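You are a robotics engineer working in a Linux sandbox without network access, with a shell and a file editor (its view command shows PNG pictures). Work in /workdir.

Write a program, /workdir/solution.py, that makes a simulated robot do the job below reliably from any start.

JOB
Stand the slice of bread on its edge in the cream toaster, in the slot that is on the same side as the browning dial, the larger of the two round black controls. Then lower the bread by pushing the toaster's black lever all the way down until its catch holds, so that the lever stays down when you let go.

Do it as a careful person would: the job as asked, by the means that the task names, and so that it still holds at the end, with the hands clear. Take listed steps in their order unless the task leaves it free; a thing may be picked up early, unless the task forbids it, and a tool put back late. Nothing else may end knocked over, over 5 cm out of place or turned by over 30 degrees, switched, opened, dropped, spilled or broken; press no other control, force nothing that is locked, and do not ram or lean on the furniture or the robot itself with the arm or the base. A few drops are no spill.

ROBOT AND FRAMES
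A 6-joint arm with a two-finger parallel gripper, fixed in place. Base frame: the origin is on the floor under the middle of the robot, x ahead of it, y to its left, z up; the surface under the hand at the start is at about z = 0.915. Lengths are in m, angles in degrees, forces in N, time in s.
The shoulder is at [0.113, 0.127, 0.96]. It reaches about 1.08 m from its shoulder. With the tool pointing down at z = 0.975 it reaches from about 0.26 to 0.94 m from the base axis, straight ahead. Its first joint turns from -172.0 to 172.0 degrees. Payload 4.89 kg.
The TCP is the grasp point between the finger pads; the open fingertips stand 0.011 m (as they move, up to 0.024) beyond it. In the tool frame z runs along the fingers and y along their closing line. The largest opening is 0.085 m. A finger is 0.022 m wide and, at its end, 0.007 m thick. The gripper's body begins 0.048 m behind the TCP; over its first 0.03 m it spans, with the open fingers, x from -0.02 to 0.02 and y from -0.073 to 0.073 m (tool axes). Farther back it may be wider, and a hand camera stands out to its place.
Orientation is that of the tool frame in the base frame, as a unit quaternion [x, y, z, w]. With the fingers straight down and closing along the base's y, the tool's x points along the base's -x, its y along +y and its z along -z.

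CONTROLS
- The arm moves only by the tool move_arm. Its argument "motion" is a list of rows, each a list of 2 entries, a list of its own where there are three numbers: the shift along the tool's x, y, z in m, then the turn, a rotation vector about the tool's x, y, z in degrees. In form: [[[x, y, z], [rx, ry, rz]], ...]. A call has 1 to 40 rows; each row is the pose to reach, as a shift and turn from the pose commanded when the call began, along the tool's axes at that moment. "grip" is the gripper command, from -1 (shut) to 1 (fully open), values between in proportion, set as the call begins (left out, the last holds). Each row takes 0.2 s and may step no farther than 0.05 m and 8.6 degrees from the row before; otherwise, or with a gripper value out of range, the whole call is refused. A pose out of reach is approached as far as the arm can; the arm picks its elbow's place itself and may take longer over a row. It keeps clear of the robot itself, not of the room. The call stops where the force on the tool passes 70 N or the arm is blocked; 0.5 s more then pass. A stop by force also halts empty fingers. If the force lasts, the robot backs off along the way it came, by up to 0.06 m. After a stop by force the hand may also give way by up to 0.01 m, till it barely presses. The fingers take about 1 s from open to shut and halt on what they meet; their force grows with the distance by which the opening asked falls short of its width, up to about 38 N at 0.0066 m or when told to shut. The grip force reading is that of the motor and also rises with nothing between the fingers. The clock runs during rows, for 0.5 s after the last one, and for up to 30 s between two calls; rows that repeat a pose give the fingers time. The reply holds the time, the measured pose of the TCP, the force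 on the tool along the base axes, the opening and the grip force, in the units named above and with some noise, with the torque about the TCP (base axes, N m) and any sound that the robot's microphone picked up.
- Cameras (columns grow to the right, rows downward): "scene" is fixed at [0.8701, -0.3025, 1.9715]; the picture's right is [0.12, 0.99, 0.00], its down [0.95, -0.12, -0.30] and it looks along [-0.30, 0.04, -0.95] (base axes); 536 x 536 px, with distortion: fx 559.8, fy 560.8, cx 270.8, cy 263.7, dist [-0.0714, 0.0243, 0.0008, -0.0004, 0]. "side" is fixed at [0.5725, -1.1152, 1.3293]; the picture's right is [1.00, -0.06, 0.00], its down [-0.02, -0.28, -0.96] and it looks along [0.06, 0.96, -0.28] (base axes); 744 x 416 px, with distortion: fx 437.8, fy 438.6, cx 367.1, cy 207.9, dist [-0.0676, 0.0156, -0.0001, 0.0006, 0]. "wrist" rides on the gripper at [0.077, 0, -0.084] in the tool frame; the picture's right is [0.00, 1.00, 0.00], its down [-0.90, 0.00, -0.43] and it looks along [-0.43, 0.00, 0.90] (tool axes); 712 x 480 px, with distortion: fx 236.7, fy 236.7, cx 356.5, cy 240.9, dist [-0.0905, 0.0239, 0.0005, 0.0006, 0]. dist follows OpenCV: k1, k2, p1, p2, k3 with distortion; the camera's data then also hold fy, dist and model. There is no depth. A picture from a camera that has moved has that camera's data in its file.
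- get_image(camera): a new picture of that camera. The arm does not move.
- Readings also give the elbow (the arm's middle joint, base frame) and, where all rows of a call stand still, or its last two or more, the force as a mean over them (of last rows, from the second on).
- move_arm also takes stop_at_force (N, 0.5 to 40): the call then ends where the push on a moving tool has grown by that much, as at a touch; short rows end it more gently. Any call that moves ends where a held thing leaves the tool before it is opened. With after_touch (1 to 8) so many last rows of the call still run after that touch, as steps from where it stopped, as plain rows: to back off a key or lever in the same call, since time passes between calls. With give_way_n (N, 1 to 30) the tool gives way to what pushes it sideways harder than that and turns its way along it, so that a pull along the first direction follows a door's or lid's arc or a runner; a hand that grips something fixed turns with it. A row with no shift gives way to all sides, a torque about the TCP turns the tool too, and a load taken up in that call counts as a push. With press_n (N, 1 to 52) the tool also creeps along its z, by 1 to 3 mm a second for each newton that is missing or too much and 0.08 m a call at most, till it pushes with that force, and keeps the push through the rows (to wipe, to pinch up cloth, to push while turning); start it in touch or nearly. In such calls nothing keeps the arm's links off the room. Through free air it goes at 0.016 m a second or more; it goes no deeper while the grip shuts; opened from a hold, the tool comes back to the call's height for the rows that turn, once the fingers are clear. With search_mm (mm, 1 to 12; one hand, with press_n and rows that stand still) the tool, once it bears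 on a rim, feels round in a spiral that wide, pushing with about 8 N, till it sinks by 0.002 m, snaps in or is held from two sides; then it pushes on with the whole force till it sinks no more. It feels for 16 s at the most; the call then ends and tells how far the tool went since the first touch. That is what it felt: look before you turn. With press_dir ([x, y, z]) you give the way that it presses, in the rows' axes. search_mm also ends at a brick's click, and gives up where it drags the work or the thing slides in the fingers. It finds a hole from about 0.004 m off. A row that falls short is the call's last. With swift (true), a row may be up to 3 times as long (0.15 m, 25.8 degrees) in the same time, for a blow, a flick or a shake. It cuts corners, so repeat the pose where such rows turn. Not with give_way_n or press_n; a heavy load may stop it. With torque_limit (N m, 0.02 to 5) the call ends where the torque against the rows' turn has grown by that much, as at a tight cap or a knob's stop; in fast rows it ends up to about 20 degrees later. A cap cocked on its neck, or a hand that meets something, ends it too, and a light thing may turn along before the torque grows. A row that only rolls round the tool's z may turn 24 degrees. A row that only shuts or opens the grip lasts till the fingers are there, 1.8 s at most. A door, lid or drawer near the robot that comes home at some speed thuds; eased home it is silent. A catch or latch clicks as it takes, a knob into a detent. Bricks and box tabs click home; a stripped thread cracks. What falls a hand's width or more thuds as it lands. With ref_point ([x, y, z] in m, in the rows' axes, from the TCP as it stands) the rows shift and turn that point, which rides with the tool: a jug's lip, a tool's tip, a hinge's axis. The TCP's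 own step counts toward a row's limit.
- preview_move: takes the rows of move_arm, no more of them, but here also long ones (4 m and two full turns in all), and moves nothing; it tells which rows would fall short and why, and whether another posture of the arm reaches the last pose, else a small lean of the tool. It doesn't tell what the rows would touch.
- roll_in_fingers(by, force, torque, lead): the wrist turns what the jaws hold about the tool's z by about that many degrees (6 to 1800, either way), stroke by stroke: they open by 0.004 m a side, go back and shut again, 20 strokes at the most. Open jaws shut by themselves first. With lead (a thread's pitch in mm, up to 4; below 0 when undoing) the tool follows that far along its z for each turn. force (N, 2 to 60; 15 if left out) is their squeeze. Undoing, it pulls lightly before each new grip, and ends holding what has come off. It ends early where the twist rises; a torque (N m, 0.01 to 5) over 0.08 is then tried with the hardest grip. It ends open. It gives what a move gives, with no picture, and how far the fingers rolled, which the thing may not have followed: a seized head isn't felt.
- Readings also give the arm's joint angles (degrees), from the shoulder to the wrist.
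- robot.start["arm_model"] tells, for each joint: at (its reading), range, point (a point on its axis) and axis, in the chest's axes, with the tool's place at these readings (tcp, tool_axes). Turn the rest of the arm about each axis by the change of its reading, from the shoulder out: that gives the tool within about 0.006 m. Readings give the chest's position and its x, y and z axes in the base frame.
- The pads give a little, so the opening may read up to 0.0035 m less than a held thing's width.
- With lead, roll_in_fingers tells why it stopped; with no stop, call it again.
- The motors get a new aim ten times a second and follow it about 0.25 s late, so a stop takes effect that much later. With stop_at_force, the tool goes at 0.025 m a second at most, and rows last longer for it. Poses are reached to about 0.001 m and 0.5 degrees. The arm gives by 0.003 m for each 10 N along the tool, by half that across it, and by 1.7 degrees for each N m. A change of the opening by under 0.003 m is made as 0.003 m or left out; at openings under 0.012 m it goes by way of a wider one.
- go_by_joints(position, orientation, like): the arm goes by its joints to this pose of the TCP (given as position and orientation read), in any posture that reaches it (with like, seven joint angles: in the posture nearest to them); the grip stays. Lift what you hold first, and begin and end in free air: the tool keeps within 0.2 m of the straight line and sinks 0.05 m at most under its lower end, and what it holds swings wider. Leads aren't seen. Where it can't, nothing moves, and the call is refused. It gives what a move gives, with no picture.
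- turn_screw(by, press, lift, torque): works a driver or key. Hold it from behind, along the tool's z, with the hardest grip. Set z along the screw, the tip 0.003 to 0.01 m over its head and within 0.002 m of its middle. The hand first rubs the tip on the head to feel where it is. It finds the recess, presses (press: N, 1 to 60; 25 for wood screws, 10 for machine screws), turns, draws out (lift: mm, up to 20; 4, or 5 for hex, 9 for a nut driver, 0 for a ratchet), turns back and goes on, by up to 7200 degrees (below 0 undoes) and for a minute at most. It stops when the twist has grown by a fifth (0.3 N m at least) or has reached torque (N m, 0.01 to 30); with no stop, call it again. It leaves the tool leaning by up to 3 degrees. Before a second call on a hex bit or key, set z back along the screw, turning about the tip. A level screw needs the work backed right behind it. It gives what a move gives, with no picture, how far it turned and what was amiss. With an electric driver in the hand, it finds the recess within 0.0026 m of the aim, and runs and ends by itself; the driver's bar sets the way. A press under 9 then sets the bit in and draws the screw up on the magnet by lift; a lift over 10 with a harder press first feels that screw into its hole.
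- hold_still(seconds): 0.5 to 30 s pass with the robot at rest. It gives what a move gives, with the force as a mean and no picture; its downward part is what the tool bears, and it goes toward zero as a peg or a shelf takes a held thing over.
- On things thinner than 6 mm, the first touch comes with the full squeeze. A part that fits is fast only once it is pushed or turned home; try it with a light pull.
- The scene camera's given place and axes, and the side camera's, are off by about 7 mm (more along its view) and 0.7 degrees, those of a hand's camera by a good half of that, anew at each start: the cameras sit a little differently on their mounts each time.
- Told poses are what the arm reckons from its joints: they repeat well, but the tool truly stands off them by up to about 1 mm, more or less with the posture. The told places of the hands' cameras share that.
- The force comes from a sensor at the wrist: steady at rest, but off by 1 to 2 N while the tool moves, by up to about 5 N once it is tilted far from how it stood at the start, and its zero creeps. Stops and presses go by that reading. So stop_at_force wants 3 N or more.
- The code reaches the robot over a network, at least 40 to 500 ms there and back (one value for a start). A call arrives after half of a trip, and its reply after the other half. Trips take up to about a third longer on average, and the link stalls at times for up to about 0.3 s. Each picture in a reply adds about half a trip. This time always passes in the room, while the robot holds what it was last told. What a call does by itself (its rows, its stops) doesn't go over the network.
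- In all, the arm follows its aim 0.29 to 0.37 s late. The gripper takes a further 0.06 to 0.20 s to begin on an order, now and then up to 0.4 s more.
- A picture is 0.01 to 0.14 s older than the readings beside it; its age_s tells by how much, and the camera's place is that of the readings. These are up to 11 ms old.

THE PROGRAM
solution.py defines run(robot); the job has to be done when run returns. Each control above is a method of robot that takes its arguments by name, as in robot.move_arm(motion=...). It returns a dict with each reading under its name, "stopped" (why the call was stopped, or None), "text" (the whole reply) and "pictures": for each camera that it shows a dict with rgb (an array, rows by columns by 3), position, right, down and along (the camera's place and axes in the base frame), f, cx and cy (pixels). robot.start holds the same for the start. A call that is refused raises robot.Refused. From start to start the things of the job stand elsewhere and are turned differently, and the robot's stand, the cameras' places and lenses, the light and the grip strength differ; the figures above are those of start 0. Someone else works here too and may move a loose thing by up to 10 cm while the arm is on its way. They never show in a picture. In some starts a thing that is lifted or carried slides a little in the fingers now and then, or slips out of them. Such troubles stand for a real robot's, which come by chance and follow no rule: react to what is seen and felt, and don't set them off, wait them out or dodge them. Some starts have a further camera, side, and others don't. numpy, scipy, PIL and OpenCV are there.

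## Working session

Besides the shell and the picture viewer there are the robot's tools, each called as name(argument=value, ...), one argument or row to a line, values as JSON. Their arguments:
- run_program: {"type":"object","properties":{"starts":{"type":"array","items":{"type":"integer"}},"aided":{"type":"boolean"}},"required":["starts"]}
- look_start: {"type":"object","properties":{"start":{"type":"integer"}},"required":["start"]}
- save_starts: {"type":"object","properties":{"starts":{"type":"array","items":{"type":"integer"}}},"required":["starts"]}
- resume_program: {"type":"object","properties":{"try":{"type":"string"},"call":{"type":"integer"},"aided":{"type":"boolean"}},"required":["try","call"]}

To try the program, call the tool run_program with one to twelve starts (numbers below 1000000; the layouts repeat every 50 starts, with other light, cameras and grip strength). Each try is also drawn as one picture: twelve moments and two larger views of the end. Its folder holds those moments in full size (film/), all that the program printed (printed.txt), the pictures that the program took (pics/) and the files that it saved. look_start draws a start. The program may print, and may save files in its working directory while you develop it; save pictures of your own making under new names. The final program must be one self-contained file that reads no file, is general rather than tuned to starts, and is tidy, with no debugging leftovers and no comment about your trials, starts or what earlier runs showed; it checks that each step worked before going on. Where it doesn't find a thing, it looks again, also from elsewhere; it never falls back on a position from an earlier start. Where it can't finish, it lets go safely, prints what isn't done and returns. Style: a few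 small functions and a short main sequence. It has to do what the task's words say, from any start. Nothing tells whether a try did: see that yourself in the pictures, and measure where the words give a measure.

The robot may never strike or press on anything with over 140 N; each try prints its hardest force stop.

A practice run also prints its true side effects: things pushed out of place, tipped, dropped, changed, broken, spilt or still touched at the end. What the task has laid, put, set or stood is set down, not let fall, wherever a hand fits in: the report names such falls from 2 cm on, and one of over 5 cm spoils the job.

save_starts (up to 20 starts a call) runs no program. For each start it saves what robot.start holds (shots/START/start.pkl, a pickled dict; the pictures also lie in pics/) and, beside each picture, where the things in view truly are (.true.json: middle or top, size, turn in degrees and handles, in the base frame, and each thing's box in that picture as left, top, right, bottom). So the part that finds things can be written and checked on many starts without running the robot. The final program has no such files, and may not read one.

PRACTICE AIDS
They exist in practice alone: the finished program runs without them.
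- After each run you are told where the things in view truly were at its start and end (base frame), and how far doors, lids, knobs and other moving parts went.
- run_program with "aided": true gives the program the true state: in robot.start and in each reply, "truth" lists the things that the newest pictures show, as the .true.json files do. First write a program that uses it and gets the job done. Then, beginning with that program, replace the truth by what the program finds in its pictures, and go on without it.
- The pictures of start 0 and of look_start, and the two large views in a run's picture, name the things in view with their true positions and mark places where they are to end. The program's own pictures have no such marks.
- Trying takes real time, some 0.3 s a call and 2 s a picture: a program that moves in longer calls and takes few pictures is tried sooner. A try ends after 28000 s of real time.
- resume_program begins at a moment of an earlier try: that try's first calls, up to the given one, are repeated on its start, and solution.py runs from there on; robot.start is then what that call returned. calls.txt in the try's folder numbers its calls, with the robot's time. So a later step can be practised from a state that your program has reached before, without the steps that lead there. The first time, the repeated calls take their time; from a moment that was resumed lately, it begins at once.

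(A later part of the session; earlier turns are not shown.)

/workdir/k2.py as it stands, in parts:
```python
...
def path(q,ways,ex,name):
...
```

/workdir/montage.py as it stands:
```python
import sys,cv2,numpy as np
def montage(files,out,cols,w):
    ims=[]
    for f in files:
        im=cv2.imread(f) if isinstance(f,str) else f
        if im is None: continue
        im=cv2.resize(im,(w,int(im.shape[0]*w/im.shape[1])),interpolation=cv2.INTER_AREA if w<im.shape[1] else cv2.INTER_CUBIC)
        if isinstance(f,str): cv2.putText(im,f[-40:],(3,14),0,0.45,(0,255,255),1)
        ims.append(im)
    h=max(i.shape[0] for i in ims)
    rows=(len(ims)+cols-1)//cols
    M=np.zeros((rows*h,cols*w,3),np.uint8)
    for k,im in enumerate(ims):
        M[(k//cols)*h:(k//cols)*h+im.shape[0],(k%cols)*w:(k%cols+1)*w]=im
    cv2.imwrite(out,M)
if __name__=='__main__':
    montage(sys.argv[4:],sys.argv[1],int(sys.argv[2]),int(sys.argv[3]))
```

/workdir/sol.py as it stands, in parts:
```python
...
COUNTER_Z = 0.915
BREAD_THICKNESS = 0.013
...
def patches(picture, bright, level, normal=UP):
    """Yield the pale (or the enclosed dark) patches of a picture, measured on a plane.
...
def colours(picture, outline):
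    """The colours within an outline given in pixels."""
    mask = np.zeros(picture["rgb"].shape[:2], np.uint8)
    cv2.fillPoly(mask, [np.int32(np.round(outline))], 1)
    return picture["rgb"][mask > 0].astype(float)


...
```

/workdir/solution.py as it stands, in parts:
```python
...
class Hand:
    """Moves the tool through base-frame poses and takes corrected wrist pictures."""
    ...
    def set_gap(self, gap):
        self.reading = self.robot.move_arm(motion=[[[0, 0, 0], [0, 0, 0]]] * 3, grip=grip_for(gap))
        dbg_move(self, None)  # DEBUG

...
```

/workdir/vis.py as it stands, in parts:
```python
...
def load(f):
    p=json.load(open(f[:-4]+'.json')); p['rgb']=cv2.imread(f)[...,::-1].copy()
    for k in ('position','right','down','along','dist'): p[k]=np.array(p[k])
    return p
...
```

```bash
cd /workdir && cat build.sh && for f in src/*.py; do echo "=== $f"; cat $f; done
```

```text
cd /workdir; cat src/[a-f]_*.py src/dbg.py > solution.py; cp solution.py sol.py; python3 -c "import sol"
=== src/a_head.py
"""Stand a slice of bread in the toaster's dial-side slot and latch the lever.

The slice lies flat and is wider than the jaws. It is therefore pushed by its crust
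until it overhangs the counter, pinched there, turned upright and set into the slot.
"""
from types import SimpleNamespace

import cv2
import numpy as np
from scipy.optimize import least_squares
from scipy.spatial.transform import Rotation
from scipy.stats import siegelslopes

UP = np.array([0.0, 0.0, 1.0])
COUNTER_Z = 0.915
BREAD_THICKNESS = 0.013
TOASTER_HEIGHT = 0.192
PLATE_SIZE = np.array([0.187, 0.108])   # the metal plate round the two slots
TOASTER_HALF = np.array([0.135, 0.082])
CRUST = 0.003
INSET = 0.018         # how far the slice's middle stays on the counter
PINCH_Y = -0.60       # beside the robot, where the arm can hold the hand level
LANE = 0.18           # strip along the counter's edge that is clear of appliances and cupboards
PUSH_GAP = 0.06
PINCH_GAP = 0.010
LEAN = 40.0
SLOT_OFFSET = 0.028
SLOT_DEPTH = 0.072
LEVER_OUT = 0.154
LEVER_TRAVEL = 0.076
FINGERTIP = np.array([0.0, 0.0, 0.024])


class Trouble(Exception):
    """A step that cannot be finished."""

=== src/b_see.py

# ---------------------------------------------------------------- geometry

def heading(degrees):
    return np.array([np.cos(np.radians(degrees)), np.sin(np.radians(degrees)), 0.0])


def bearing(vector):
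    return np.degrees(np.arctan2(vector[1], vector[0]))


def wrap(degrees, period=360.0):
    return (degrees + period / 2) % period - period / 2


def lens(picture):
    """Camera matrix, distortion and axes (as rows) of a picture."""
    matrix = np.array([[picture["f"], 0, picture["cx"]],
                       [0, picture.get("fy", picture["f"]), picture["cy"]], [0, 0, 1.0]])
    axes = np.array([picture["right"], picture["down"], picture["along"]], float)
    return matrix, np.array(picture.get("dist", np.zeros(5)), float), axes


def on_plane(picture, pixels, level, normal=UP):
    """Where the pixels' rays meet the plane normal . p = level (NaN where they miss it)."""
    matrix, dist, axes = lens(picture)
    flat = cv2.undistortPoints(np.array(pixels, float).reshape(-1, 1, 2), matrix, dist)[:, 0]
    rays = np.c_[flat, np.ones(len(flat))] @ axes
    depth = (level - normal @ picture["position"]) / (rays @ normal + 1e-12)
    return picture["position"] + rays * np.where(depth > 0, depth, np.nan)[:, None]


def to_pixels(picture, points):
    matrix, dist, axes = lens(picture)
    seen = (np.atleast_2d(points) - picture["position"]) @ axes.T
    return cv2.projectPoints(seen, np.zeros(3), np.zeros(3), matrix, dist)[0][:, 0]


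# ---------------------------------------------------------------- seeing

def patches(picture, bright, level, normal=UP):
    """Yield the pale (or the enclosed dark) patches of a picture, measured on a plane.

    Wood, crust and black parts all lack blue, so that channel is cut at many levels.
    """
    across = heading(0) if normal[2] else np.cross(UP, normal)
    basis = np.array([across, np.cross(normal, across)])
    blue = cv2.resize(np.ascontiguousarray(picture["rgb"][..., 2]), None, fx=2, fy=2)
    blue = cv2.GaussianBlur(blue, (0, 0), 1.0)
    for cut in range(40, 230, 10):
        contours, tree = cv2.findContours(np.uint8(blue > cut), cv2.RETR_CCOMP, cv2.CHAIN_APPROX_NONE)
        for i, contour in enumerate(contours):
            if len(contour) < 30 or (tree[0, i, 3] < 0) != bright:
                continue
            pixels = contour[:, 0] / 2 - 0.25
            points = on_plane(picture, pixels, level, normal)
            flat = np.float32(points @ basis.T)
            if np.isnan(flat).any() or cv2.contourArea(flat) < 1e-5:
                continue
            moments = cv2.moments(flat[:, None])
            area = moments["m00"]
            _, size, yaw = cv2.minAreaRect(flat)
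            yield SimpleNamespace(
                pixels=pixels, points=points, area=area, size=np.sort(size)[::-1],
                fill=area / np.prod(size), yaw=yaw + 90 * (size[1] > size[0]),
                centre=np.array([moments["m10"], moments["m01"]]) / area @ basis + level * normal)


def steadiest(found):
    """Of the patches, one from the middle of the place that recurs at the most levels."""
    groups = [[b for b in found if np.linalg.norm(a.centre - b.centre) < 0.01] for a in found]
    group = max(groups, key=len, default=[None])
    return group[len(group) // 2]


def colours(picture, outline):
    """The colours within an outline given in pixels."""
    mask = np.zeros(picture["rgb"].shape[:2], np.uint8)
    cv2.fillPoly(mask, [np.int32(np.round(outline))], 1)
    return picture["rgb"][mask > 0].astype(float)


def see_bread(picture, level=COUNTER_Z):
    """The crumb of a slice that lies flat, or None."""
    found = []
    for patch in patches(picture, True, level + BREAD_THICKNESS):
        if 0.088 < patch.size[1] and patch.size[0] < 0.125 and 0.76 < patch.fill < 0.95:
            red, _, blue = np.median(colours(picture, patch.pixels), axis=0)
            if 0.45 < blue / red < 0.95:
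                found.append(patch)
    return steadiest(found)


def see_plate(picture):
    """The toaster's slotted plate, with the pixels of its four corners, or None."""
    level = COUNTER_Z + TOASTER_HEIGHT
    plate = steadiest([patch for patch in patches(picture, False, level)
                       if np.abs(patch.size / PLATE_SIZE - 1).max() < 0.17 and patch.fill > 0.88])
    if plate:
        plate.yaw = wrap(plate.yaw, 180)
        lines = []
        for k in range(4):
            out, along = ((plate.points - plate.centre) @ heading(plate.yaw + 90 * j) for j in (k, k + 1))
            side = plate.points[(out > 0) & (np.abs(along) < 0.42 * plate.size[1 - k % 2])]
            dx, dy, x, y = cv2.fitLine(np.float32(side[:, :2] * 1000), cv2.DIST_HUBER, 0, 0.01, 0.001).ravel()
            lines.append([dy, -dx, (dx * y - dy * x) / 1000])
        corners = np.cross(lines, np.roll(lines, -1, axis=0))
        plate.corners = to_pixels(picture, corners / corners[:, 2:] * [1, 1, level])
    return plate


def see_edge(picture, near, span):
    """The counter's front edge about a point: its inward normal and level, or None."""
    xs, ys = near[0] + np.arange(-span, span, span / 250), near[1] + np.linspace(-0.2, 0.2, 60)
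    grid = np.array([[x, y, COUNTER_Z] for y in ys for x in xs])
    pixels = np.float32(to_pixels(picture, grid)).reshape(len(ys), len(xs), 2)
    view = cv2.remap(cv2.GaussianBlur(picture["rgb"], (0, 0), 0.8), pixels, None, cv2.INTER_LINEAR).astype(float)
    wood = view[..., 2] < 0.52 * view[..., 0] - 2
    other = ~wood & (view.sum(axis=2) > 0)
    reach = 20
    sums = [np.lib.stride_tricks.sliding_window_view(m, reach, axis=1).sum(axis=2) for m in (other, wood)]
    step = sums[0][:, :-reach] + sums[1][:, reach:]
    good = step.max(axis=1) > 1.8 * reach
    x, y = xs[step.argmax(axis=1) + reach][good], ys[good]
    if len(x) < 20:
        return None
    slope, x0 = siegelslopes(x, y)
    if np.sum(np.abs(x0 + slope * y - x) < span / 50) < 20:
        return None
    normal = heading(bearing([1, -slope]))
    return SimpleNamespace(normal=normal, level=x0 * normal[0])


def see_controls(picture, toaster):
    """The lever's handle and the dial's side (1 left, -1 right) on the toaster's front, or None."""
    found = list(patches(picture, False, toaster.back @ toaster.top - TOASTER_HALF[0], toaster.back))
    for patch in found:
        patch.aside = toaster.left @ (patch.centre - toaster.top)
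    found = [patch for patch in found if abs(patch.aside) < 0.06 and COUNTER_Z < patch.centre[2] < toaster.top[2]]
    knobs = [patch for patch in found if 0.009 < patch.size[1] and patch.size[0] < min(0.04, 1.5 * patch.size[1])]
    left, right = (steadiest([knob for knob in knobs if side * knob.aside > 0.015]) for side in (1, -1))
    lever = steadiest([patch for patch in found if 0.06 < patch.size[0] < 0.13 and 0.025 < patch.size[1] < 0.055])
    print("CONTROLS", [p and (p.centre.round(3), p.size.round(3)) for p in (left, right, lever)])  # DEBUG
    if not (left and right and lever):
        return None
    wings = lever.points[np.abs((lever.points - lever.centre) @ toaster.left) > 0.012]
    handle = (wings.min(axis=0) + wings.max(axis=0)) / 2 - (LEVER_OUT - TOASTER_HALF[0]) * toaster.back
    return SimpleNamespace(handle=handle, dial_side=1 if left.area > right.area else -1)

=== src/c_hand.py

# ---------------------------------------------------------------- moving

def pointing(yaw=0.0, tilt=0.0, roll=0.0):
    """Tool orientation: fingers down, then tilted up towards the heading yaw."""
    return Rotation.from_euler("ZYZ", [yaw, 180 - tilt, roll], degrees=True)


def grip_for(gap):
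    return float(np.clip(gap / 0.0425 - 1, -1, 1))


class Hand:
    """Moves the tool through base-frame poses and takes corrected wrist pictures."""

    def __init__(self, robot):
        self.robot = robot
        self.reading = robot.start
        self.mount_error = np.zeros(6)

    @property
    def position(self):
        return np.array(self.reading["position"])

    @property
    def turn(self):
        return Rotation.from_quat(self.reading["orientation"])

    def rows(self, poses):
        back = self.turn.inv()
        return [[back.apply(position - self.position).tolist(),
                 (back * turn).as_rotvec(degrees=True).tolist()] for position, turn in poses]

    def reaches(self, *poses):
        reply = self.robot.preview_move(motion=self.rows(poses))
        print("PREVIEW", reply["text"][:100])  # DEBUG
        return "short" not in reply["text"]

    def move(self, *poses, step=0.04, gap=None, **options):
        """Go through (position, turn) poses and settle; False if the move was stopped."""
        path = [(self.position, self.turn)]
        for position, turn in poses:
            start, start_turn = path[-1]
            swing = (start_turn.inv() * turn).as_rotvec()
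            count = int(max(np.linalg.norm(position - start) / step, np.linalg.norm(swing) / 0.135)) + 1
            path += [(start + (position - start) * share, start_turn * Rotation.from_rotvec(swing * share))
                     for share in np.arange(1, count + 1) / count]
        path = path[1:] + path[-1:]
        if gap is not None:
            options["grip"] = grip_for(gap)
        for first in range(0, len(path), 40):
            self.reading = self.robot.move_arm(motion=self.rows(path[first:first + 40]), **options)
            dbg_move(self, path)  # DEBUG
            if self.reading["stopped"]:
                return False
        return True

    def go(self, *poses, **options):
        """A move through free air, which has to arrive."""
        if not self.move(*poses, **options) or np.linalg.norm(self.position - poses[-1][0]) > 0.01:
            raise Trouble(f"the arm did not get to its aim ({self.reading['stopped']})")

    def shift(self, by, **options):
        return self.move((self.position + by, self.turn), **options)

    def set_gap(self, gap):
        self.reading = self.robot.move_arm(motion=[[[0, 0, 0], [0, 0, 0]]] * 3, grip=grip_for(gap))
        dbg_move(self, None)  # DEBUG

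    def look(self, camera="wrist"):
        reply = self.robot.get_image(camera=camera)
        dbg_truth(reply)  # DEBUG
        picture = reply["pictures"][camera]
        return remounted(picture, self.mount_error) if camera == "wrist" else picture


def remounted(picture, error):
    """The picture with its camera shifted and turned along the camera's own axes."""
    axes = lens(picture)[2]
    right, down, along = Rotation.from_rotvec(error[3:]).as_matrix() @ axes
    return dict(picture, position=picture["position"] + error[:3] @ axes, right=right, down=down, along=along)

=== src/d_find.py

# ---------------------------------------------------------------- finding things

def search(hand, see, what):
    """Look with the fixed cameras, then with the hand's camera from several places."""
    for y in (None, -0.2, -0.55, 0.1):
        if y is not None:
            hand.go((np.array([0.42, y, COUNTER_Z + 0.37]), pointing(0, 25)), gap=0.085)
        for camera in sorted(hand.robot.start["pictures"]):
            found = see(hand.look(camera))
            if found:
                return found
    raise Trouble(f"cannot find {what}")


def fit_plate(views):
    """Fit the plate's pose and the hand camera's mounting error to (picture, plate) pairs."""
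    def misfit(guess):
        centre, yaw, size, error = guess[:3], guess[3], guess[4:6], guess[6:]
        corners = centre + (np.array([[1, 1], [-1, 1], [-1, -1], [1, -1]]) * size / 2
                            @ [heading(yaw), heading(yaw + 90)])
        pixels = [to_pixels(remounted(picture, error), corners) - plate.corners for picture, plate in views]
        return np.r_[np.ravel(pixels) / 0.5, error[:3] / 0.004, error[3:] / 0.007,
                     (centre[2] - COUNTER_Z - TOASTER_HEIGHT) / 0.001]

    first = views[0][1]
    fit = least_squares(misfit, np.r_[first.centre, first.yaw, PLATE_SIZE, np.zeros(6)], loss="soft_l1", x_scale="jac")
    print("FIT", fit.x.round(4), np.abs(fit.fun).max().round(1))  # DEBUG
    yaw = fit.x[3]
    return SimpleNamespace(top=fit.x[:3], yaw=yaw, back=heading(yaw), left=heading(yaw + 90)), fit.x[6:]


def survey_toaster(hand):
    """Locate the toaster from three hand views, which also calibrates the hand's camera."""
    hand.mount_error = np.zeros(6)
    for _ in range(3):
        rough = search(hand, see_plate, "the toaster")
        views = []
        for short, height, tilt, roll in ((0.08, 0.095, 25, 0), (0.12, 0.12, 15, 90), (0.12, 0.09, 40, 180)):
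            place = rough.centre - short * heading(rough.yaw) + height * UP
            hand.go((place, pointing(rough.yaw, tilt, roll)), gap=0.085)
            picture = hand.look()
            views.append((picture, see_plate(picture)))
        hand.go((place - 0.1 * heading(rough.yaw), pointing(rough.yaw, 35, 90)),
                (place - 0.15 * heading(rough.yaw), pointing(rough.yaw, 35)))
        views = [view for view in views if view[1]]
        if len(views) > 1 and np.ptp([plate.centre for _, plate in views], axis=0).max() < 0.03:
            toaster, hand.mount_error = fit_plate(views)
            return toaster
    raise Trouble("cannot see the toaster's slots clearly")


def find_controls(hand, toaster):
    for away, drop in ((0.24, 0.04), (0.25, 0.06), (0.22, 0.03)):
        place = toaster.top - away * toaster.back - drop * UP
        hand.go((place, pointing(toaster.yaw, 45)), gap=0.085)
        controls = see_controls(hand.look(), toaster)
        if controls:
            print("HANDLE", controls)  # DEBUG
            return controls
    raise Trouble("cannot see the toaster's lever and dial")


def inset_of(point, edge):
    return edge.normal @ point - edge.level


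def at_inset(point, edge, inset):
    return point + (inset - inset_of(point, edge)) * edge.normal


def find_edge(hand):
    """The counter's front edge, seen from nearly above at the place for the pinch."""
    spot = np.array([0.45, PINCH_Y, COUNTER_Z])
    rough = search(hand, lambda picture: see_edge(picture, spot + [0, 0.2, 0], 0.3), "the counter's edge")
    for inset, height in ((0.11, 0.12), (0.13, 0.2)):
        hand.go((at_inset(spot, rough, inset) + height * UP, pointing()), gap=0.085)
        edge = see_edge(hand.look(), at_inset(spot, rough, 0), 0.06)
        if edge:
            return edge
    raise Trouble("cannot see the counter's edge from close by")


def find_bread(hand, edge, near=None):
    """A close view of the lying slice, taken from the clear strip along the edge."""
    for _ in range(4):
        if near is None:
            near = search(hand, see_bread, "the bread").centre
        beyond = max(inset_of(near, edge) + 0.07 - LANE, 0)
        place = near + (0.07 - beyond) * edge.normal + (0.13 + beyond / 3) * UP
        hand.go((place, pointing(0, min(130 * beyond, 35))), gap=0.085)
        bread, near = see_bread(hand.look()), None
        if bread:
            print("SEEN", bread.centre.round(4), round(wrap(bread.yaw, 90), 1), bread.size.round(4))  # DEBUG
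            return bread
    raise Trouble("cannot see the bread from close by")

=== src/dbg.py

def dbg_move(h, path):  # DEBUG
    r = h.reading  # DEBUG
    print("mv t=%.1f" % r["t"], h.position, "err", path and ((h.position - path[-1][0]) * 1000).round(1), "F", r["contact_force"], "gap", r["finger_gap"], r["gripper_force"], r["stopped"] or "", {k: v for k, v in r.items() if "sound" in k or "hear" in k} or "")  # DEBUG
def dbg_truth(reply):  # DEBUG
    for t in reply.get("truth") or []:  # DEBUG
        if "bread" in t["name"]: print("   TRUE", t["centre"], t.get("top_z"), t.get("corners") if VERB else "")  # DEBUG
VERB = False  # DEBUG
np.set_printoptions(suppress=True, linewidth=200)  # DEBUG
=== src/e_push.py

# ---------------------------------------------------------------- pushing the slice to the edge

def still_there(hand, bread):
    """Whether no wood shows where the slice was last seen."""
    picture = hand.look()
    red, _, blue = colours(picture, to_pixels(picture, 0.85 * bread.points + 0.15 * bread.centre)).T
    wood, crumb = np.sum((blue < 0.35 * red) & (red > 50)), np.sum((blue > 0.45 * red) & (red > 110))
    print("THERE", wood, crumb)  # DEBUG
    return wood < 0.03 * crumb


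def push_poses(bread, course, shift, tilt):
    """Tool poses that steer the slice by one side, with two fingertips, into the shift."""
    ahead, aside = ((bread.points - bread.centre) @ heading(course + turn) for turn in (0, 90))
    left, right = (ahead[np.abs(aside - side) < 0.004].min() for side in (0.034, -0.034))
    skew = np.degrees((right - left) / 0.068)
    flip = wrap(course + 45, 180) - 45 - course
    behind = CRUST - (left + right) / 2
    centre, way = bread.centre * [1, 1, 0] + (COUNTER_Z + 0.004) * UP, heading(bearing(shift))
    track, rest = [(centre - 0.015 * heading(course), course), (centre, course)], shift @ way
    while rest > 0.0005:
        step = min(rest, 0.01)
        course += np.clip(wrap(bearing(way) - course), -700 * step, 700 * step)
        centre, rest = centre + step * heading(course), rest - step * heading(course) @ way
        track.append((centre, course))
    track += [(centre, course)] * 2 + [(centre - 0.015 * heading(course), course)]
    poses = []
    for centre, course in track:
        turn = pointing(course + flip + skew, tilt)
        lowest = turn.apply([0.011, 0, 0.019])
        leading = max(turn.apply([[0.011, 0, 0.009], [-0.011, 0, 0.019]]) @ heading(course))
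        poses.append((centre - (behind + leading) * heading(course) - lowest[2] * UP, turn))
    return poses


def clear_of(toaster, pose):
    """Whether the fingers, the hand and its camera keep off the toaster and its lever."""
    parts = pose[0] + pose[1].apply([[0, 0.03, -0.05], [0, -0.03, -0.05], [0.06, 0, -0.09], [-0.03, 0, -0.11]])
    local = (parts - toaster.top + 0.015 * toaster.back) @ np.transpose([toaster.back, toaster.left])
    return np.linalg.norm(np.maximum(np.abs(local) - TOASTER_HALF - [0.015, 0], 0), axis=1).min() > 0.05


def plan_push(hand, bread, shift, toaster):
    """Poses for the side that needs the least steering and that the hand gets to, or None."""
    nearest = wrap(bread.yaw - bearing(shift), 90)
    for off in (nearest, nearest - np.copysign(90, nearest)):
        for tilt in (0, 18, 32):
            poses = push_poses(bread, bearing(shift) + off, shift, tilt)
            rakes = poses[0][1].apply([1, 0, 0]) @ heading(bearing(shift) + off) > 0
            if ((rakes or not tilt) and all(clear_of(toaster, pose) for pose in poses)
                    and hand.reaches(raised(poses[0], 0.05), *poses[::2])):
                return poses
    return None


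def raised(pose, height):
    return pose[0] + height * UP, pose[1]


def push(hand, bread, poses):
    hand.go((hand.position, poses[0][1]), raised(poses[0], 0.05), raised(poses[0], 0.018), gap=PUSH_GAP)
    if still_there(hand, bread) and hand.move(poses[0], step=0.004, stop_at_force=3) and still_there(hand, bread):
        hand.move(*poses[1:], step=0.02)
    hand.shift(0.05 * UP)


def drag(hand, bread, shift):
    """Draw the slice out by a light touch on top, where no finger gets behind it."""
    way = heading(bearing(shift))
    turn = pointing(np.clip(bearing(-way), -90, 60), 32)
    touch = (bread.centre + 0.02 * way - turn.apply([0.011, 0, 0.023]), turn)
    hand.go((hand.position, turn), raised(touch, 0.04), raised(touch, 0.008), gap=0.03)
    if still_there(hand, bread):
        hand.move(raised(touch, -0.005), step=0.002, stop_at_force=3)
        hand.shift(min(shift @ way, 0.12) * way, step=0.012, press_n=3, press_dir=turn.inv().apply(-UP).tolist())
    hand.shift(0.04 * UP)


def bring_to_edge(hand, edge, toaster):
    """Slide the slice until it overhangs the counter squarely; return it as it then lies."""
    near = None
    for _ in range(10):
        bread = find_bread(hand, edge, near)
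        inset, askew = inset_of(bread.centre, edge), abs(wrap(bread.yaw - bearing(edge.normal), 90))
        lined_up = abs(bread.centre[1] - PINCH_Y) < 0.075 and askew < 8 + 600 * max(inset - INSET - 0.02, 0)
        if lined_up and inset < INSET + 0.005:
            return bread
        poses = None
        if lined_up and inset < 0.17:
            near = at_inset(bread.centre, edge, INSET)
            poses = plan_push(hand, bread, near - bread.centre, toaster)
        if not poses:
            near = at_inset(np.array([0, PINCH_Y, bread.centre[2]]), edge, 0.13)
            poses = plan_push(hand, bread, near - bread.centre, toaster)
        if poses:
            push(hand, bread, poses)
        else:
            drag(hand, bread, near - bread.centre)
            near = hand.position * [1, 1, 0] + bread.centre[2] * UP
    raise Trouble("cannot bring the bread to the counter's edge")

=== src/f_job.py

# ---------------------------------------------------------------- into the toaster

def holds_bread(hand):
    return hand.reading["gripper_force"] > 0.5 or hand.reading["finger_gap"] < PINCH_GAP - 0.0015


def pick_up(hand, bread, edge):
    """Pinch the overhang and stand the slice up about its far edge.

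    Returns the middle of that edge in the tool's frame, or None if the slice isn't held.
    """
    along = np.cross(UP, edge.normal)
    middle = bread.centre - BREAD_THICKNESS / 2 * UP
    foot = at_inset(middle, edge, (bread.points @ edge.normal).max() - edge.level + CRUST)
    turn = pointing(bearing(edge.normal) - LEAN, 90, 90)
    place = at_inset(middle, edge, -0.015) - 0.008 * along - turn.apply(FINGERTIP)
    outside = (place - 0.045 * edge.normal, turn)
    hand.go((place + 0.13 * UP, pointing(-90, 35)), raised(outside, 0.05), outside, gap=0.05)
    hand.move((place, turn), step=0.005, stop_at_force=4)
    hand.set_gap(PINCH_GAP)
    hand.look()  # DEBUG
    if not holds_bread(hand):
        hand.set_gap(0.05)
        hand.go(outside, raised(outside, 0.05), (place + 0.13 * UP, pointing(-90, 35)))
        return None
    place, arc = hand.position, []
    for share in np.linspace(1 / 18, 1, 18):
        swing = Rotation.from_rotvec(along * share * np.pi / 2)
        arc.append((foot + swing.apply(place - foot) + share * (0.025 * UP + 0.02 * edge.normal), swing * turn))
    hand.move(*arc)
    hand.look()  # DEBUG
    return turn.inv().apply(foot - place) if holds_bread(hand) else None


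def set_in_slot(hand, foot, toaster, slot):
    """Carry the slice upright over the slot, lower it onto the carriage and let go."""
    turn = pointing(toaster.yaw, LEAN)
    mouth = (slot - turn.apply(foot), turn)
    before = (mouth[0] - 0.26 * toaster.back, turn)
    low = (before[0] * [1, 1, 0] + hand.position[2] * UP, turn)
    for pose in (low, raised(before, 0.025), raised(mouth, 0.025), raised(mouth, 0.005)):
        hand.move(pose, step=0.03)
        hand.look()  # DEBUG
        if not holds_bread(hand):
            return False
    hand.move(raised(mouth, -0.02), step=0.005, stop_at_force=4)
    hand.look()  # DEBUG
    hand.move(raised(mouth, -SLOT_DEPTH), step=0.005, stop_at_force=4)
    hand.look()  # DEBUG
    hand.set_gap(0.035)
    hand.go(raised(mouth, 0))
    hand.go((slot - 0.04 * toaster.back + 0.11 * UP, pointing(toaster.yaw, 27)), gap=0.085)
    hand.look()  # DEBUG
    hand.go(before)
    return True


def latch_lever(hand, toaster):
    """Push the lever down to its stop and see that it stays there."""
    top = find_controls(hand, toaster).handle
    turn = pointing(toaster.yaw, 20)
    start = (top - turn.apply(FINGERTIP), turn)
    for force in (8, 14, 20):
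        hand.go((start[0] - 0.04 * toaster.back + 0.025 * UP, turn), raised(start, 0.025), gap=0.002)
        hand.move(raised(start, -LEVER_TRAVEL - 0.01), step=0.004, stop_at_force=force)
        hand.shift(0.012 * UP)
        hand.shift(-0.04 * toaster.back)
        if find_controls(hand, toaster).handle[2] < top[2] - 0.9 * LEVER_TRAVEL:
            return
    raise Trouble("the lever does not stay down")


def run(robot):
    hand = Hand(robot)
    toaster = survey_toaster(hand)
    slot = toaster.top + find_controls(hand, toaster).dial_side * SLOT_OFFSET * toaster.left
    edge = find_edge(hand)
    for _ in range(3):
        foot = pick_up(hand, bring_to_edge(hand, edge, toaster), edge)
        if foot is not None and set_in_slot(hand, foot, toaster, slot):
            break
    latch_lever(hand, toaster)
```

```bash
cd /workdir && ls runs && ls runs/012_start16 runs/012_start16/pics runs/012_start2/pics && tail -40 runs/012_start16/printed.txt
```

```text
003_start0
004_start0
005_start0
006_start1
007_start1
008_start1
009_start0
010_start0
011_start0
012_start16
012_start2
012_start7
runs/012_start16:
calls.txt
film
film.png
pics
printed.txt
solution.py

runs/012_start16/pics:
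000_scene.json
000_scene.png
000_side.json
000_side.png
000_wrist.json
000_wrist.png
001_scene.json
001_scene.png
003_wrist.json
003_wrist.png
006_wrist.json
006_wrist.png
008_wrist.json
008_wrist.png
012_wrist.json
012_wrist.png
013_scene.json
013_scene.png
015_wrist.json
015_wrist.png
016_scene.json
016_scene.png
018_wrist.json
018_wrist.png
025_wrist.json
025_wrist.png
031_wrist.json
031_wrist.png
036_wrist.json
036_wrist.png
038_wrist.json
038_wrist.png
043_wrist.json
043_wrist.png
047_wrist.json
047_wrist.png
049_wrist.json
049_wrist.png
054_wrist.json
054_wrist.png
060_wrist.json
060_wrist.png
064_scene.json
064_scene.png
065_side.json
065_side.png
066_wrist.json
066_wrist.png
069_wrist.json
069_wrist.png
074_wrist.json
074_wrist.png
079_scene.json
079_scene.png
080_side.json
080_side.png
081_wrist.json
081_wrist.png
083_wrist.json
083_wrist.png
088_wrist.json
088_wrist.png
094_wrist.json
094_wrist.png
101_wrist.json
101_wrist.png

runs/012_start2/pics:
000_scene.json
000_scene.png
000_side.json
000_side.png
000_wrist.json
000_wrist.png
001_scene.json
001_scene.png
003_wrist.json
003_wrist.png
006_wrist.json
006_wrist.png
009_wrist.json
009_wrist.png
013_wrist.json
013_wrist.png
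014_scene.json
014_scene.png
016_wrist.json
016_wrist.png
017_scene.json
017_scene.png
019_wrist.json
019_wrist.png
023_wrist.json
023_wrist.png
025_wrist.json
025_wrist.png
031_wrist.json
031_wrist.png
032_scene.json
032_scene.png
033_side.json
033_side.png
034_wrist.json
034_wrist.png
036_wrist.json
036_wrist.png
040_wrist.json
040_wrist.png
042_wrist.json
042_wrist.png
047_wrist.json
047_wrist.png
048_scene.json
048_scene.png
049_side.json
049_side.png
050_wrist.json
050_wrist.png
053_scene.json
053_scene.png
055_wrist.json
055_wrist.png
056_scene.json
056_scene.png
057_side.json
057_side.png
058_wrist.json
058_wrist.png
061_scene.json
061_scene.png
063_wrist.json
063_wrist.png
064_scene.json
064_scene.png
065_side.json
065_side.png
066_wrist.json
066_wrist.png
069_scene.json
069_scene.png
071_wrist.json
071_wrist.png
mv t=83.5 [ 0.4515 -0.5798  0.9214] err None F [-1.7, -0.4, -0.6] gap 0.011 0.0 stopped in row 3: the held thing left the tool; the commanded pose is now the measured one 
   TRUE [0.504, -0.587, 0.921] 0.928 
mv t=86.3 [ 0.4515 -0.5798  0.9214] err None F [-1.9, -0.5, -0.5] gap 0.0505 0.0  
mv t=90.7 [ 0.4519 -0.5793  1.0511] err [ 0.2  0.5 -0.4] F [-0.8, -1.2, -0.7] gap 0.0505 0.1  
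   TRUE [0.504, -0.587, 0.921] 0.928 
   TRUE [0.504, -0.587, 0.921] 0.928 
   TRUE [0.504, -0.587, 0.921] 0.928 
mv t=96.2 [ 0.5716 -0.5888  1.0586] err [-0.8 -0.2  0.6] F [0.4, 0.6, -0.3] gap 0.0851 0.1  
   TRUE [0.504, -0.587, 0.921] 0.928 
SEEN [ 0.5042 -0.5873  0.928 ] 0.3 [0.1068 0.102 ]
mv t=103.5 [ 0.4071 -0.5798  0.9216] err [ 0.4 -0.1  0.1] F [-0.7, -1.5, 0.5] gap 0.0505 0.0  
mv t=106.5 [ 0.4522 -0.5795  0.9217] err [0.5 0.3 0.2] F [-1.5, -1.0, -0.4] gap 0.0505 0.1  
mv t=108.7 [ 0.4521 -0.5796  0.9217] err None F [-1.2, -1.0, -0.4] gap 0.0103 0.0  
   TRUE [0.504, -0.587, 0.921] 0.928 
mv t=111.4 [ 0.4521 -0.5796  0.9218] err None F [-1.4, -1.2, -0.5] gap 0.0505 0.1  
mv t=115.9 [ 0.4521 -0.5795  1.0511] err [ 0.4  0.3 -0.4] F [-0.4, -0.2, -1.4] gap 0.0505 0.1  
   TRUE [0.504, -0.587, 0.921] 0.928 
   TRUE [0.504, -0.587, 0.921] 0.928 
   TRUE [0.504, -0.587, 0.921] 0.928 
mv t=121.4 [ 0.5717 -0.5877  1.0583] err [-0.7  1.1  0.3] F [0.3, 0.0, -0.7] gap 0.0851 0.0  
   TRUE [0.504, -0.587, 0.921] 0.928 
SEEN [ 0.5044 -0.5872  0.928 ] 0.4 [0.1069 0.1022]
mv t=128.5 [ 0.4073 -0.5811  0.9218] err [ 0.6 -1.5  0.3] F [-0.9, -0.7, 0.2] gap 0.0505 0.0  
mv t=131.5 [ 0.4519 -0.5802  0.9214] err [ 0.2 -0.5 -0.1] F [-2.2, -1.2, -0.6] gap 0.0505 0.1  
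mv t=133.7 [ 0.4518 -0.5802  0.9214] err None F [-2.3, -1.2, -0.4] gap 0.0103 0.2  
   TRUE [0.504, -0.587, 0.921] 0.928 
mv t=136.4 [ 0.4518 -0.5802  0.9215] err None F [-1.9, -1.2, -0.5] gap 0.0505 0.0  
mv t=140.8 [ 0.4516 -0.5791  1.0515] err [-0.1  0.6  0. ] F [-0.9, -0.5, -0.6] gap 0.0505 0.1  
mv t=144.4 [ 0.6754 -0.3092  1.0665] err [ 0.1 -0.2  0.3] F [0.0, 0.2, 1.0] gap 0.0851 0.0  
   TRUE [0.504, -0.587, 0.921] 0.928 
CONTROLS [(array([ 0.78 , -0.28 ,  0.953]), array([0.015, 0.013])), (array([ 0.78, -0.34,  0.95]), array([0.028, 0.024])), (array([ 0.78 , -0.31 ,  1.047]), array([0.09 , 0.037]))]
HANDLE namespace(handle=array([ 0.76125266, -0.31056499,  1.06948568]), dial_side=-1)
mv t=147.4 [ 0.7535 -0.3113  1.1168] err [ 0.5 -0.8 -0.2] F [-0.7, 0.8, -0.8] gap 0.0027 0.1  
mv t=153.5 [ 0.7527 -0.3103  1.025 ] err [-0.3  0.2 19. ] F [0.2, 0.8, 2.1] gap 0.0 25.7 stopped in row 26: the force on the tool changed by as much as was asked; the commanded pose now lies on the row's line, as far along as the tool got 
mv t=154.7 [ 0.7527 -0.3103  1.0362] err [ 0.   0.  -0.8] F [0.9, 1.2, -0.3] gap 0.0019 0.0 stopped in row 2: the held thing left the tool; the commanded pose is now the measured one 
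mv t=156.3 [ 0.7124 -0.3101  1.0363] err [-0.3  0.   0.1] F [0.3, 1.3, -1.0] gap 0.0019 0.1  
mv t=158.2 [ 0.6754 -0.3093  1.0663] err [ 0.1 -0.3  0.1] F [0.9, -0.6, 0.0] gap 0.0851 0.0  
   TRUE [0.504, -0.587, 0.921] 0.928 
CONTROLS [(array([ 0.78 , -0.28 ,  0.953]), array([0.015, 0.014])), (array([ 0.78 , -0.339,  0.951]), array([0.028, 0.024])), (array([ 0.78 , -0.31 ,  1.012]), array([0.093, 0.038]))]
HANDLE namespace(handle=array([ 0.76125633, -0.30982483,  0.99139566]), dial_side=-1)
```

```bash
cd /workdir && cat runs/012_start16/calls.txt | sed -n 50,80p | cut -c1-200; python3 montage.py /tmp/m.png 2 712 runs/012_start16/pics/060_wrist.png runs/012_start16/pics/074_wrist.png runs/012_start2/pics/047_wrist.png runs/012_start2/pics/058_wrist.png
```

```text
50 83.9 s get_image
51 86.3 s move_arm
52 90.7 s move_arm
53 91.1 s get_image
54 91.6 s get_image
55 92.2 s get_image
56 96.2 s move_arm
57 96.6 s get_image
58 103.5 s move_arm
59 106.5 s move_arm
60 108.7 s move_arm
61 109.0 s get_image
62 111.4 s move_arm
63 115.9 s move_arm
64 116.2 s get_image
65 116.8 s get_image
66 117.3 s get_image
67 121.4 s move_arm
68 121.7 s get_image
69 128.5 s move_arm
70 131.5 s move_arm
71 133.7 s move_arm
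72 134.1 s get_image
73 136.4 s move_arm
74 140.8 s move_arm
75 144.4 s move_arm
76 144.8 s get_image
77 147.4 s move_arm
78 153.5 s move_arm
79 154.7 s move_arm
80 156.3 s move_arm
```

View /tmp/m.png

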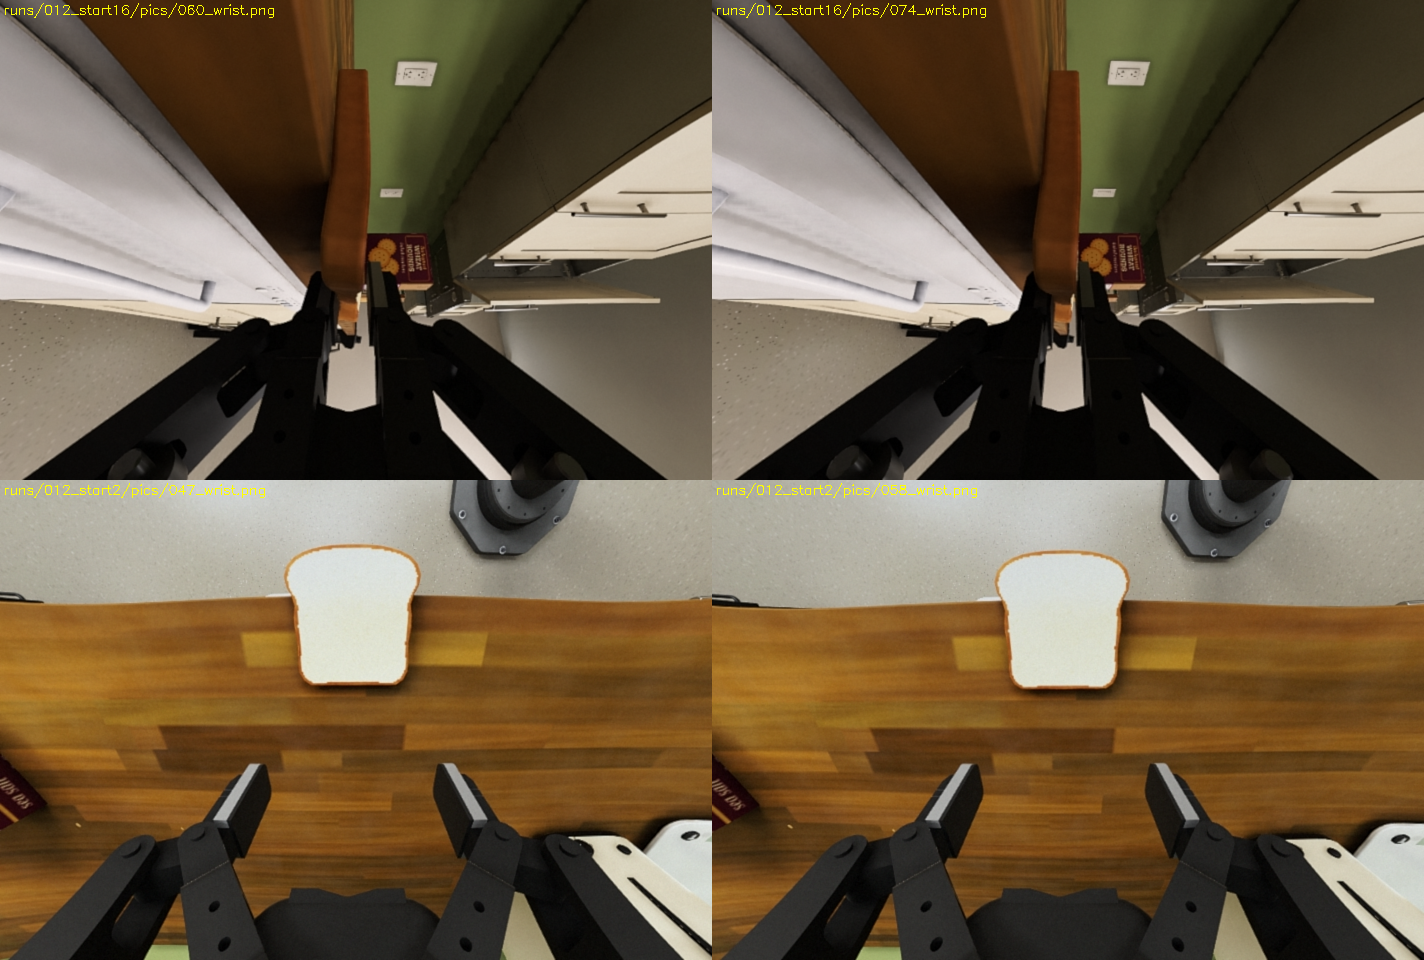

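```bash
cd /workdir && cat vis.py && cat > /tmp/t.py <<'E'
import sys; sys.path.insert(0,'/workdir')
from sol import *
from vis import load
for f in ['runs/012_start2/pics/047_wrist.png','runs/012_start2/pics/048_scene.png','runs/012_start2/pics/058_wrist.png']:
    p=load(f)
    print(f)
    for patch in patches(p,True,COUNTER_Z+BREAD_THICKNESS):
        if 0.07<patch.size[1] and patch.size[0]<0.14:
            print(patch.size.round(3),round(patch.fill,2),np.median(colours(p,patch.pixels),axis=0))
E
python3 /tmp/t.py; grep -n "gap 0.01\|gap 0.00" runs/012_start*/printed.txt | cut -c1-220
```

```text
import pickle,json,numpy as np,cv2
np.set_printoptions(precision=4,suppress=True,linewidth=200)
def K(p): return np.array([[p['f'],0,p['cx']],[0,p.get('fy',p['f']),p['cy']],[0,0,1.]])
def A(p): return np.array([p['right'],p['down'],p['along']])
def rays(p,px):
    u=cv2.undistortPointsIter(np.array(px,float).reshape(-1,1,2),K(p),np.array(p['dist']),None,None,(3,50,1e-9)).reshape(-1,2)
    return np.c_[u,np.ones(len(u))]@A(p)
def onplane(p,px,z,ax=2):
    r=rays(p,px); o=np.array(p['position']); return o+r*((z-o[ax])/r[:,ax])[:,None]
def proj(p,P):
    q=(np.array(P,float)-p['position'])@A(p).T
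    x=q[...,0]/q[...,2];y=q[...,1]/q[...,2];k1,k2,p1,p2,k3=p['dist'];r=x*x+y*y;g=1+k1*r+k2*r*r
    return np.stack([p['f']*(x*g+2*p1*x*y+p2*(r+2*x*x))+p['cx'],p['fy']*(y*g+p1*(r+2*y*y)+2*p2*x*y)+p['cy']],-1)
def ortho(p,c,half,z,res):
    g=np.arange(-half,half,res); X,Y=np.meshgrid(c[0]+g,c[1]+g,indexing='ij')
    m=proj(p,np.stack([X,Y,X*0+z],-1)).astype(np.float32)
    return cv2.remap(p['rgb'],m[...,0],m[...,1],cv2.INTER_LINEAR)
def load(f):
    p=json.load(open(f[:-4]+'.json')); p['rgb']=cv2.imread(f)[...,::-1].copy()
    for k in ('position','right','down','along','dist'): p[k]=np.array(p[k])
    return p
def tri(obs):
    M=np.zeros((3,3));b=np.zeros(3)
    for p,px in obs:
        r=rays(p,[px])[0];r/=np.linalg.norm(r);N=np.eye(3)-np.outer(r,r);M+=N;b+=N@p['position']
    return np.linalg.solve(M,b)
runs/012_start2/pics/047_wrist.png
[0.124 0.077] 0.73 [163. 177. 111.]
[0.12 0.07] 0.48 [54. 53. 51.]
[0.125 0.075] 0.72 [163. 177. 112.]
[0.121 0.074] 0.73 [164. 178. 112.]
[0.12  0.072] 0.74 [164. 179. 112.]
[0.115 0.072] 0.68 [165. 179. 113.]
[0.108 0.104] 0.87 [222. 225. 212.]
[0.108 0.104] 0.87 [222. 225. 212.]
[0.107 0.103] 0.87 [222. 225. 212.]
[0.107 0.103] 0.87 [222. 225. 212.]
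[0.107 0.103] 0.87 [222. 225. 212.]
[0.106 0.102] 0.87 [222. 225. 213.]
[0.106 0.102] 0.87 [222. 225. 213.]
runs/012_start2/pics/048_scene.png
[0.115 0.087] 0.52 [255. 251. 215.]
[0.104 0.094] 0.52 [255. 251. 215.]
[0.103 0.094] 0.52 [255. 251. 216.]
[0.096 0.095] 0.66 [209. 200. 185.]
[0.102 0.093] 0.51 [255. 251. 216.]
[0.121 0.109] 0.76 [152.5 219.  246. ]
[0.101 0.093] 0.51 [255. 251. 216.]
[0.113 0.11 ] 0.78 [153. 219. 246.]
[0.101 0.092] 0.5 [255. 252. 216.]
[0.111 0.109] 0.77 [153. 220. 246.]
[0.111 0.081] 0.49 [255. 252. 216.]
[0.109 0.106] 0.78 [153. 221. 247.]
[0.108 0.102] 0.79 [154. 222. 247.]
runs/012_start2/pics/058_wrist.png
[0.108 0.104] 0.87 [217. 220. 208.]
[0.107 0.104] 0.87 [217. 220. 208.]
[0.107 0.103] 0.87 [217. 220. 208.]
[0.107 0.103] 0.87 [217. 220. 208.]
[0.106 0.102] 0.87 [217. 220. 208.]
[0.106 0.102] 0.87 [217. 220. 208.]
[0.105 0.101] 0.87 [217. 220. 208.]
runs/012_start16/printed.txt:61:mv t=83.5 [ 0.4515 -0.5798  0.9214] err None F [-1.7, -0.4, -0.6] gap 0.011 0.0 stopped in row 3: the held thing left the tool; the commanded pose is now the measured one 
runs/012_start16/printed.txt:73:mv t=108.7 [ 0.4521 -0.5796  0.9217] err None F [-1.2, -1.0, -0.4] gap 0.0103 0.0  
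runs/012_start16/printed.txt:85:mv t=133.7 [ 0.4518 -0.5802  0.9214] err None F [-2.3, -1.2, -0.4] gap 0.0103 0.2  
runs/012_start16/printed.txt:93:mv t=147.4 [ 0.7535 -0.3113  1.1168] err [ 0.5 -0.8 -0.2] F [-0.7, 0.8, -0.8] gap 0.0027 0.1  
runs/012_start16/printed.txt:95:mv t=154.7 [ 0.7527 -0.3103  1.0362] err [ 0.   0.  -0.8] F [0.9, 1.2, -0.3] gap 0.0019 0.0 stopped in row 2: the held thing left the tool; the commanded pose is now the measured one 
runs/012_start16/printed.txt:96:mv t=156.3 [ 0.7124 -0.3101  1.0363] err [-0.3  0.   0.1] F [0.3, 1.3, -1.0] gap 0.0019 0.1  
runs/012_start7/printed.txt:47:mv t=65.8 [ 0.3515 -0.5899  0.9215] err None F [2.5, -0.7, -0.6] gap 0.0112 0.1 stopped in row 3: the held thing left the tool; the commanded pose is now the measured one 
runs/012_start7/printed.txt:57:mv t=88.4 [ 0.3516 -0.5901  0.9219] err None F [2.5, -0.3, -0.8] gap 0.0099 0.0  
runs/012_start7/printed.txt:67:mv t=110.7 [ 0.3521 -0.5902  0.9214] err None F [2.3, -0.5, -0.5] gap 0.0099 0.0  
runs/012_start7/printed.txt:75:mv t=123.0 [ 0.6559 -0.3107  1.1198] err [ 0.3 -0.4 -0. ] F [0.1, -0.6, -0.3] gap 0.0015 0.0  
runs/012_start7/printed.txt:77:mv t=130.9 [ 0.6551 -0.3108  1.0371] err [ 0.2 -0.1 -0.7] F [0.2, -0.5, -0.1] gap 0.0019 0.0  
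runs/012_start7/printed.txt:78:mv t=132.1 [ 0.615  -0.3104  1.0381] err [-0.1  0.5  1. ] F [0.3, -0.5, 0.0] gap 0.0019 0.1  
```

```bash
cd /workdir && cat > exp.sh <<'E'
cd /workdir; cat src/[a-f]_*.py src/dbg.py $1 > solution.py; cp solution.py /tmp/solx.py; cd /tmp; python3 -c "import solx"
E
cat > /tmp/e1.py <<'E'

def run(robot):
    hand = Hand(robot)
    for g in (0.009, 0.008, 0.007, 0.006, 0.005):
        print("ASK", g)
        hand.set_gap(g)
        for k in range(2):
            r = robot.hold_still(seconds=0.7); print("  ", r["finger_gap"], r["gripper_force"], r["contact_force"])
        hand.set_gap(0.03)
    print(r["text"])
E
sh exp.sh /tmp/e1.py
```

```text
(no output)
```

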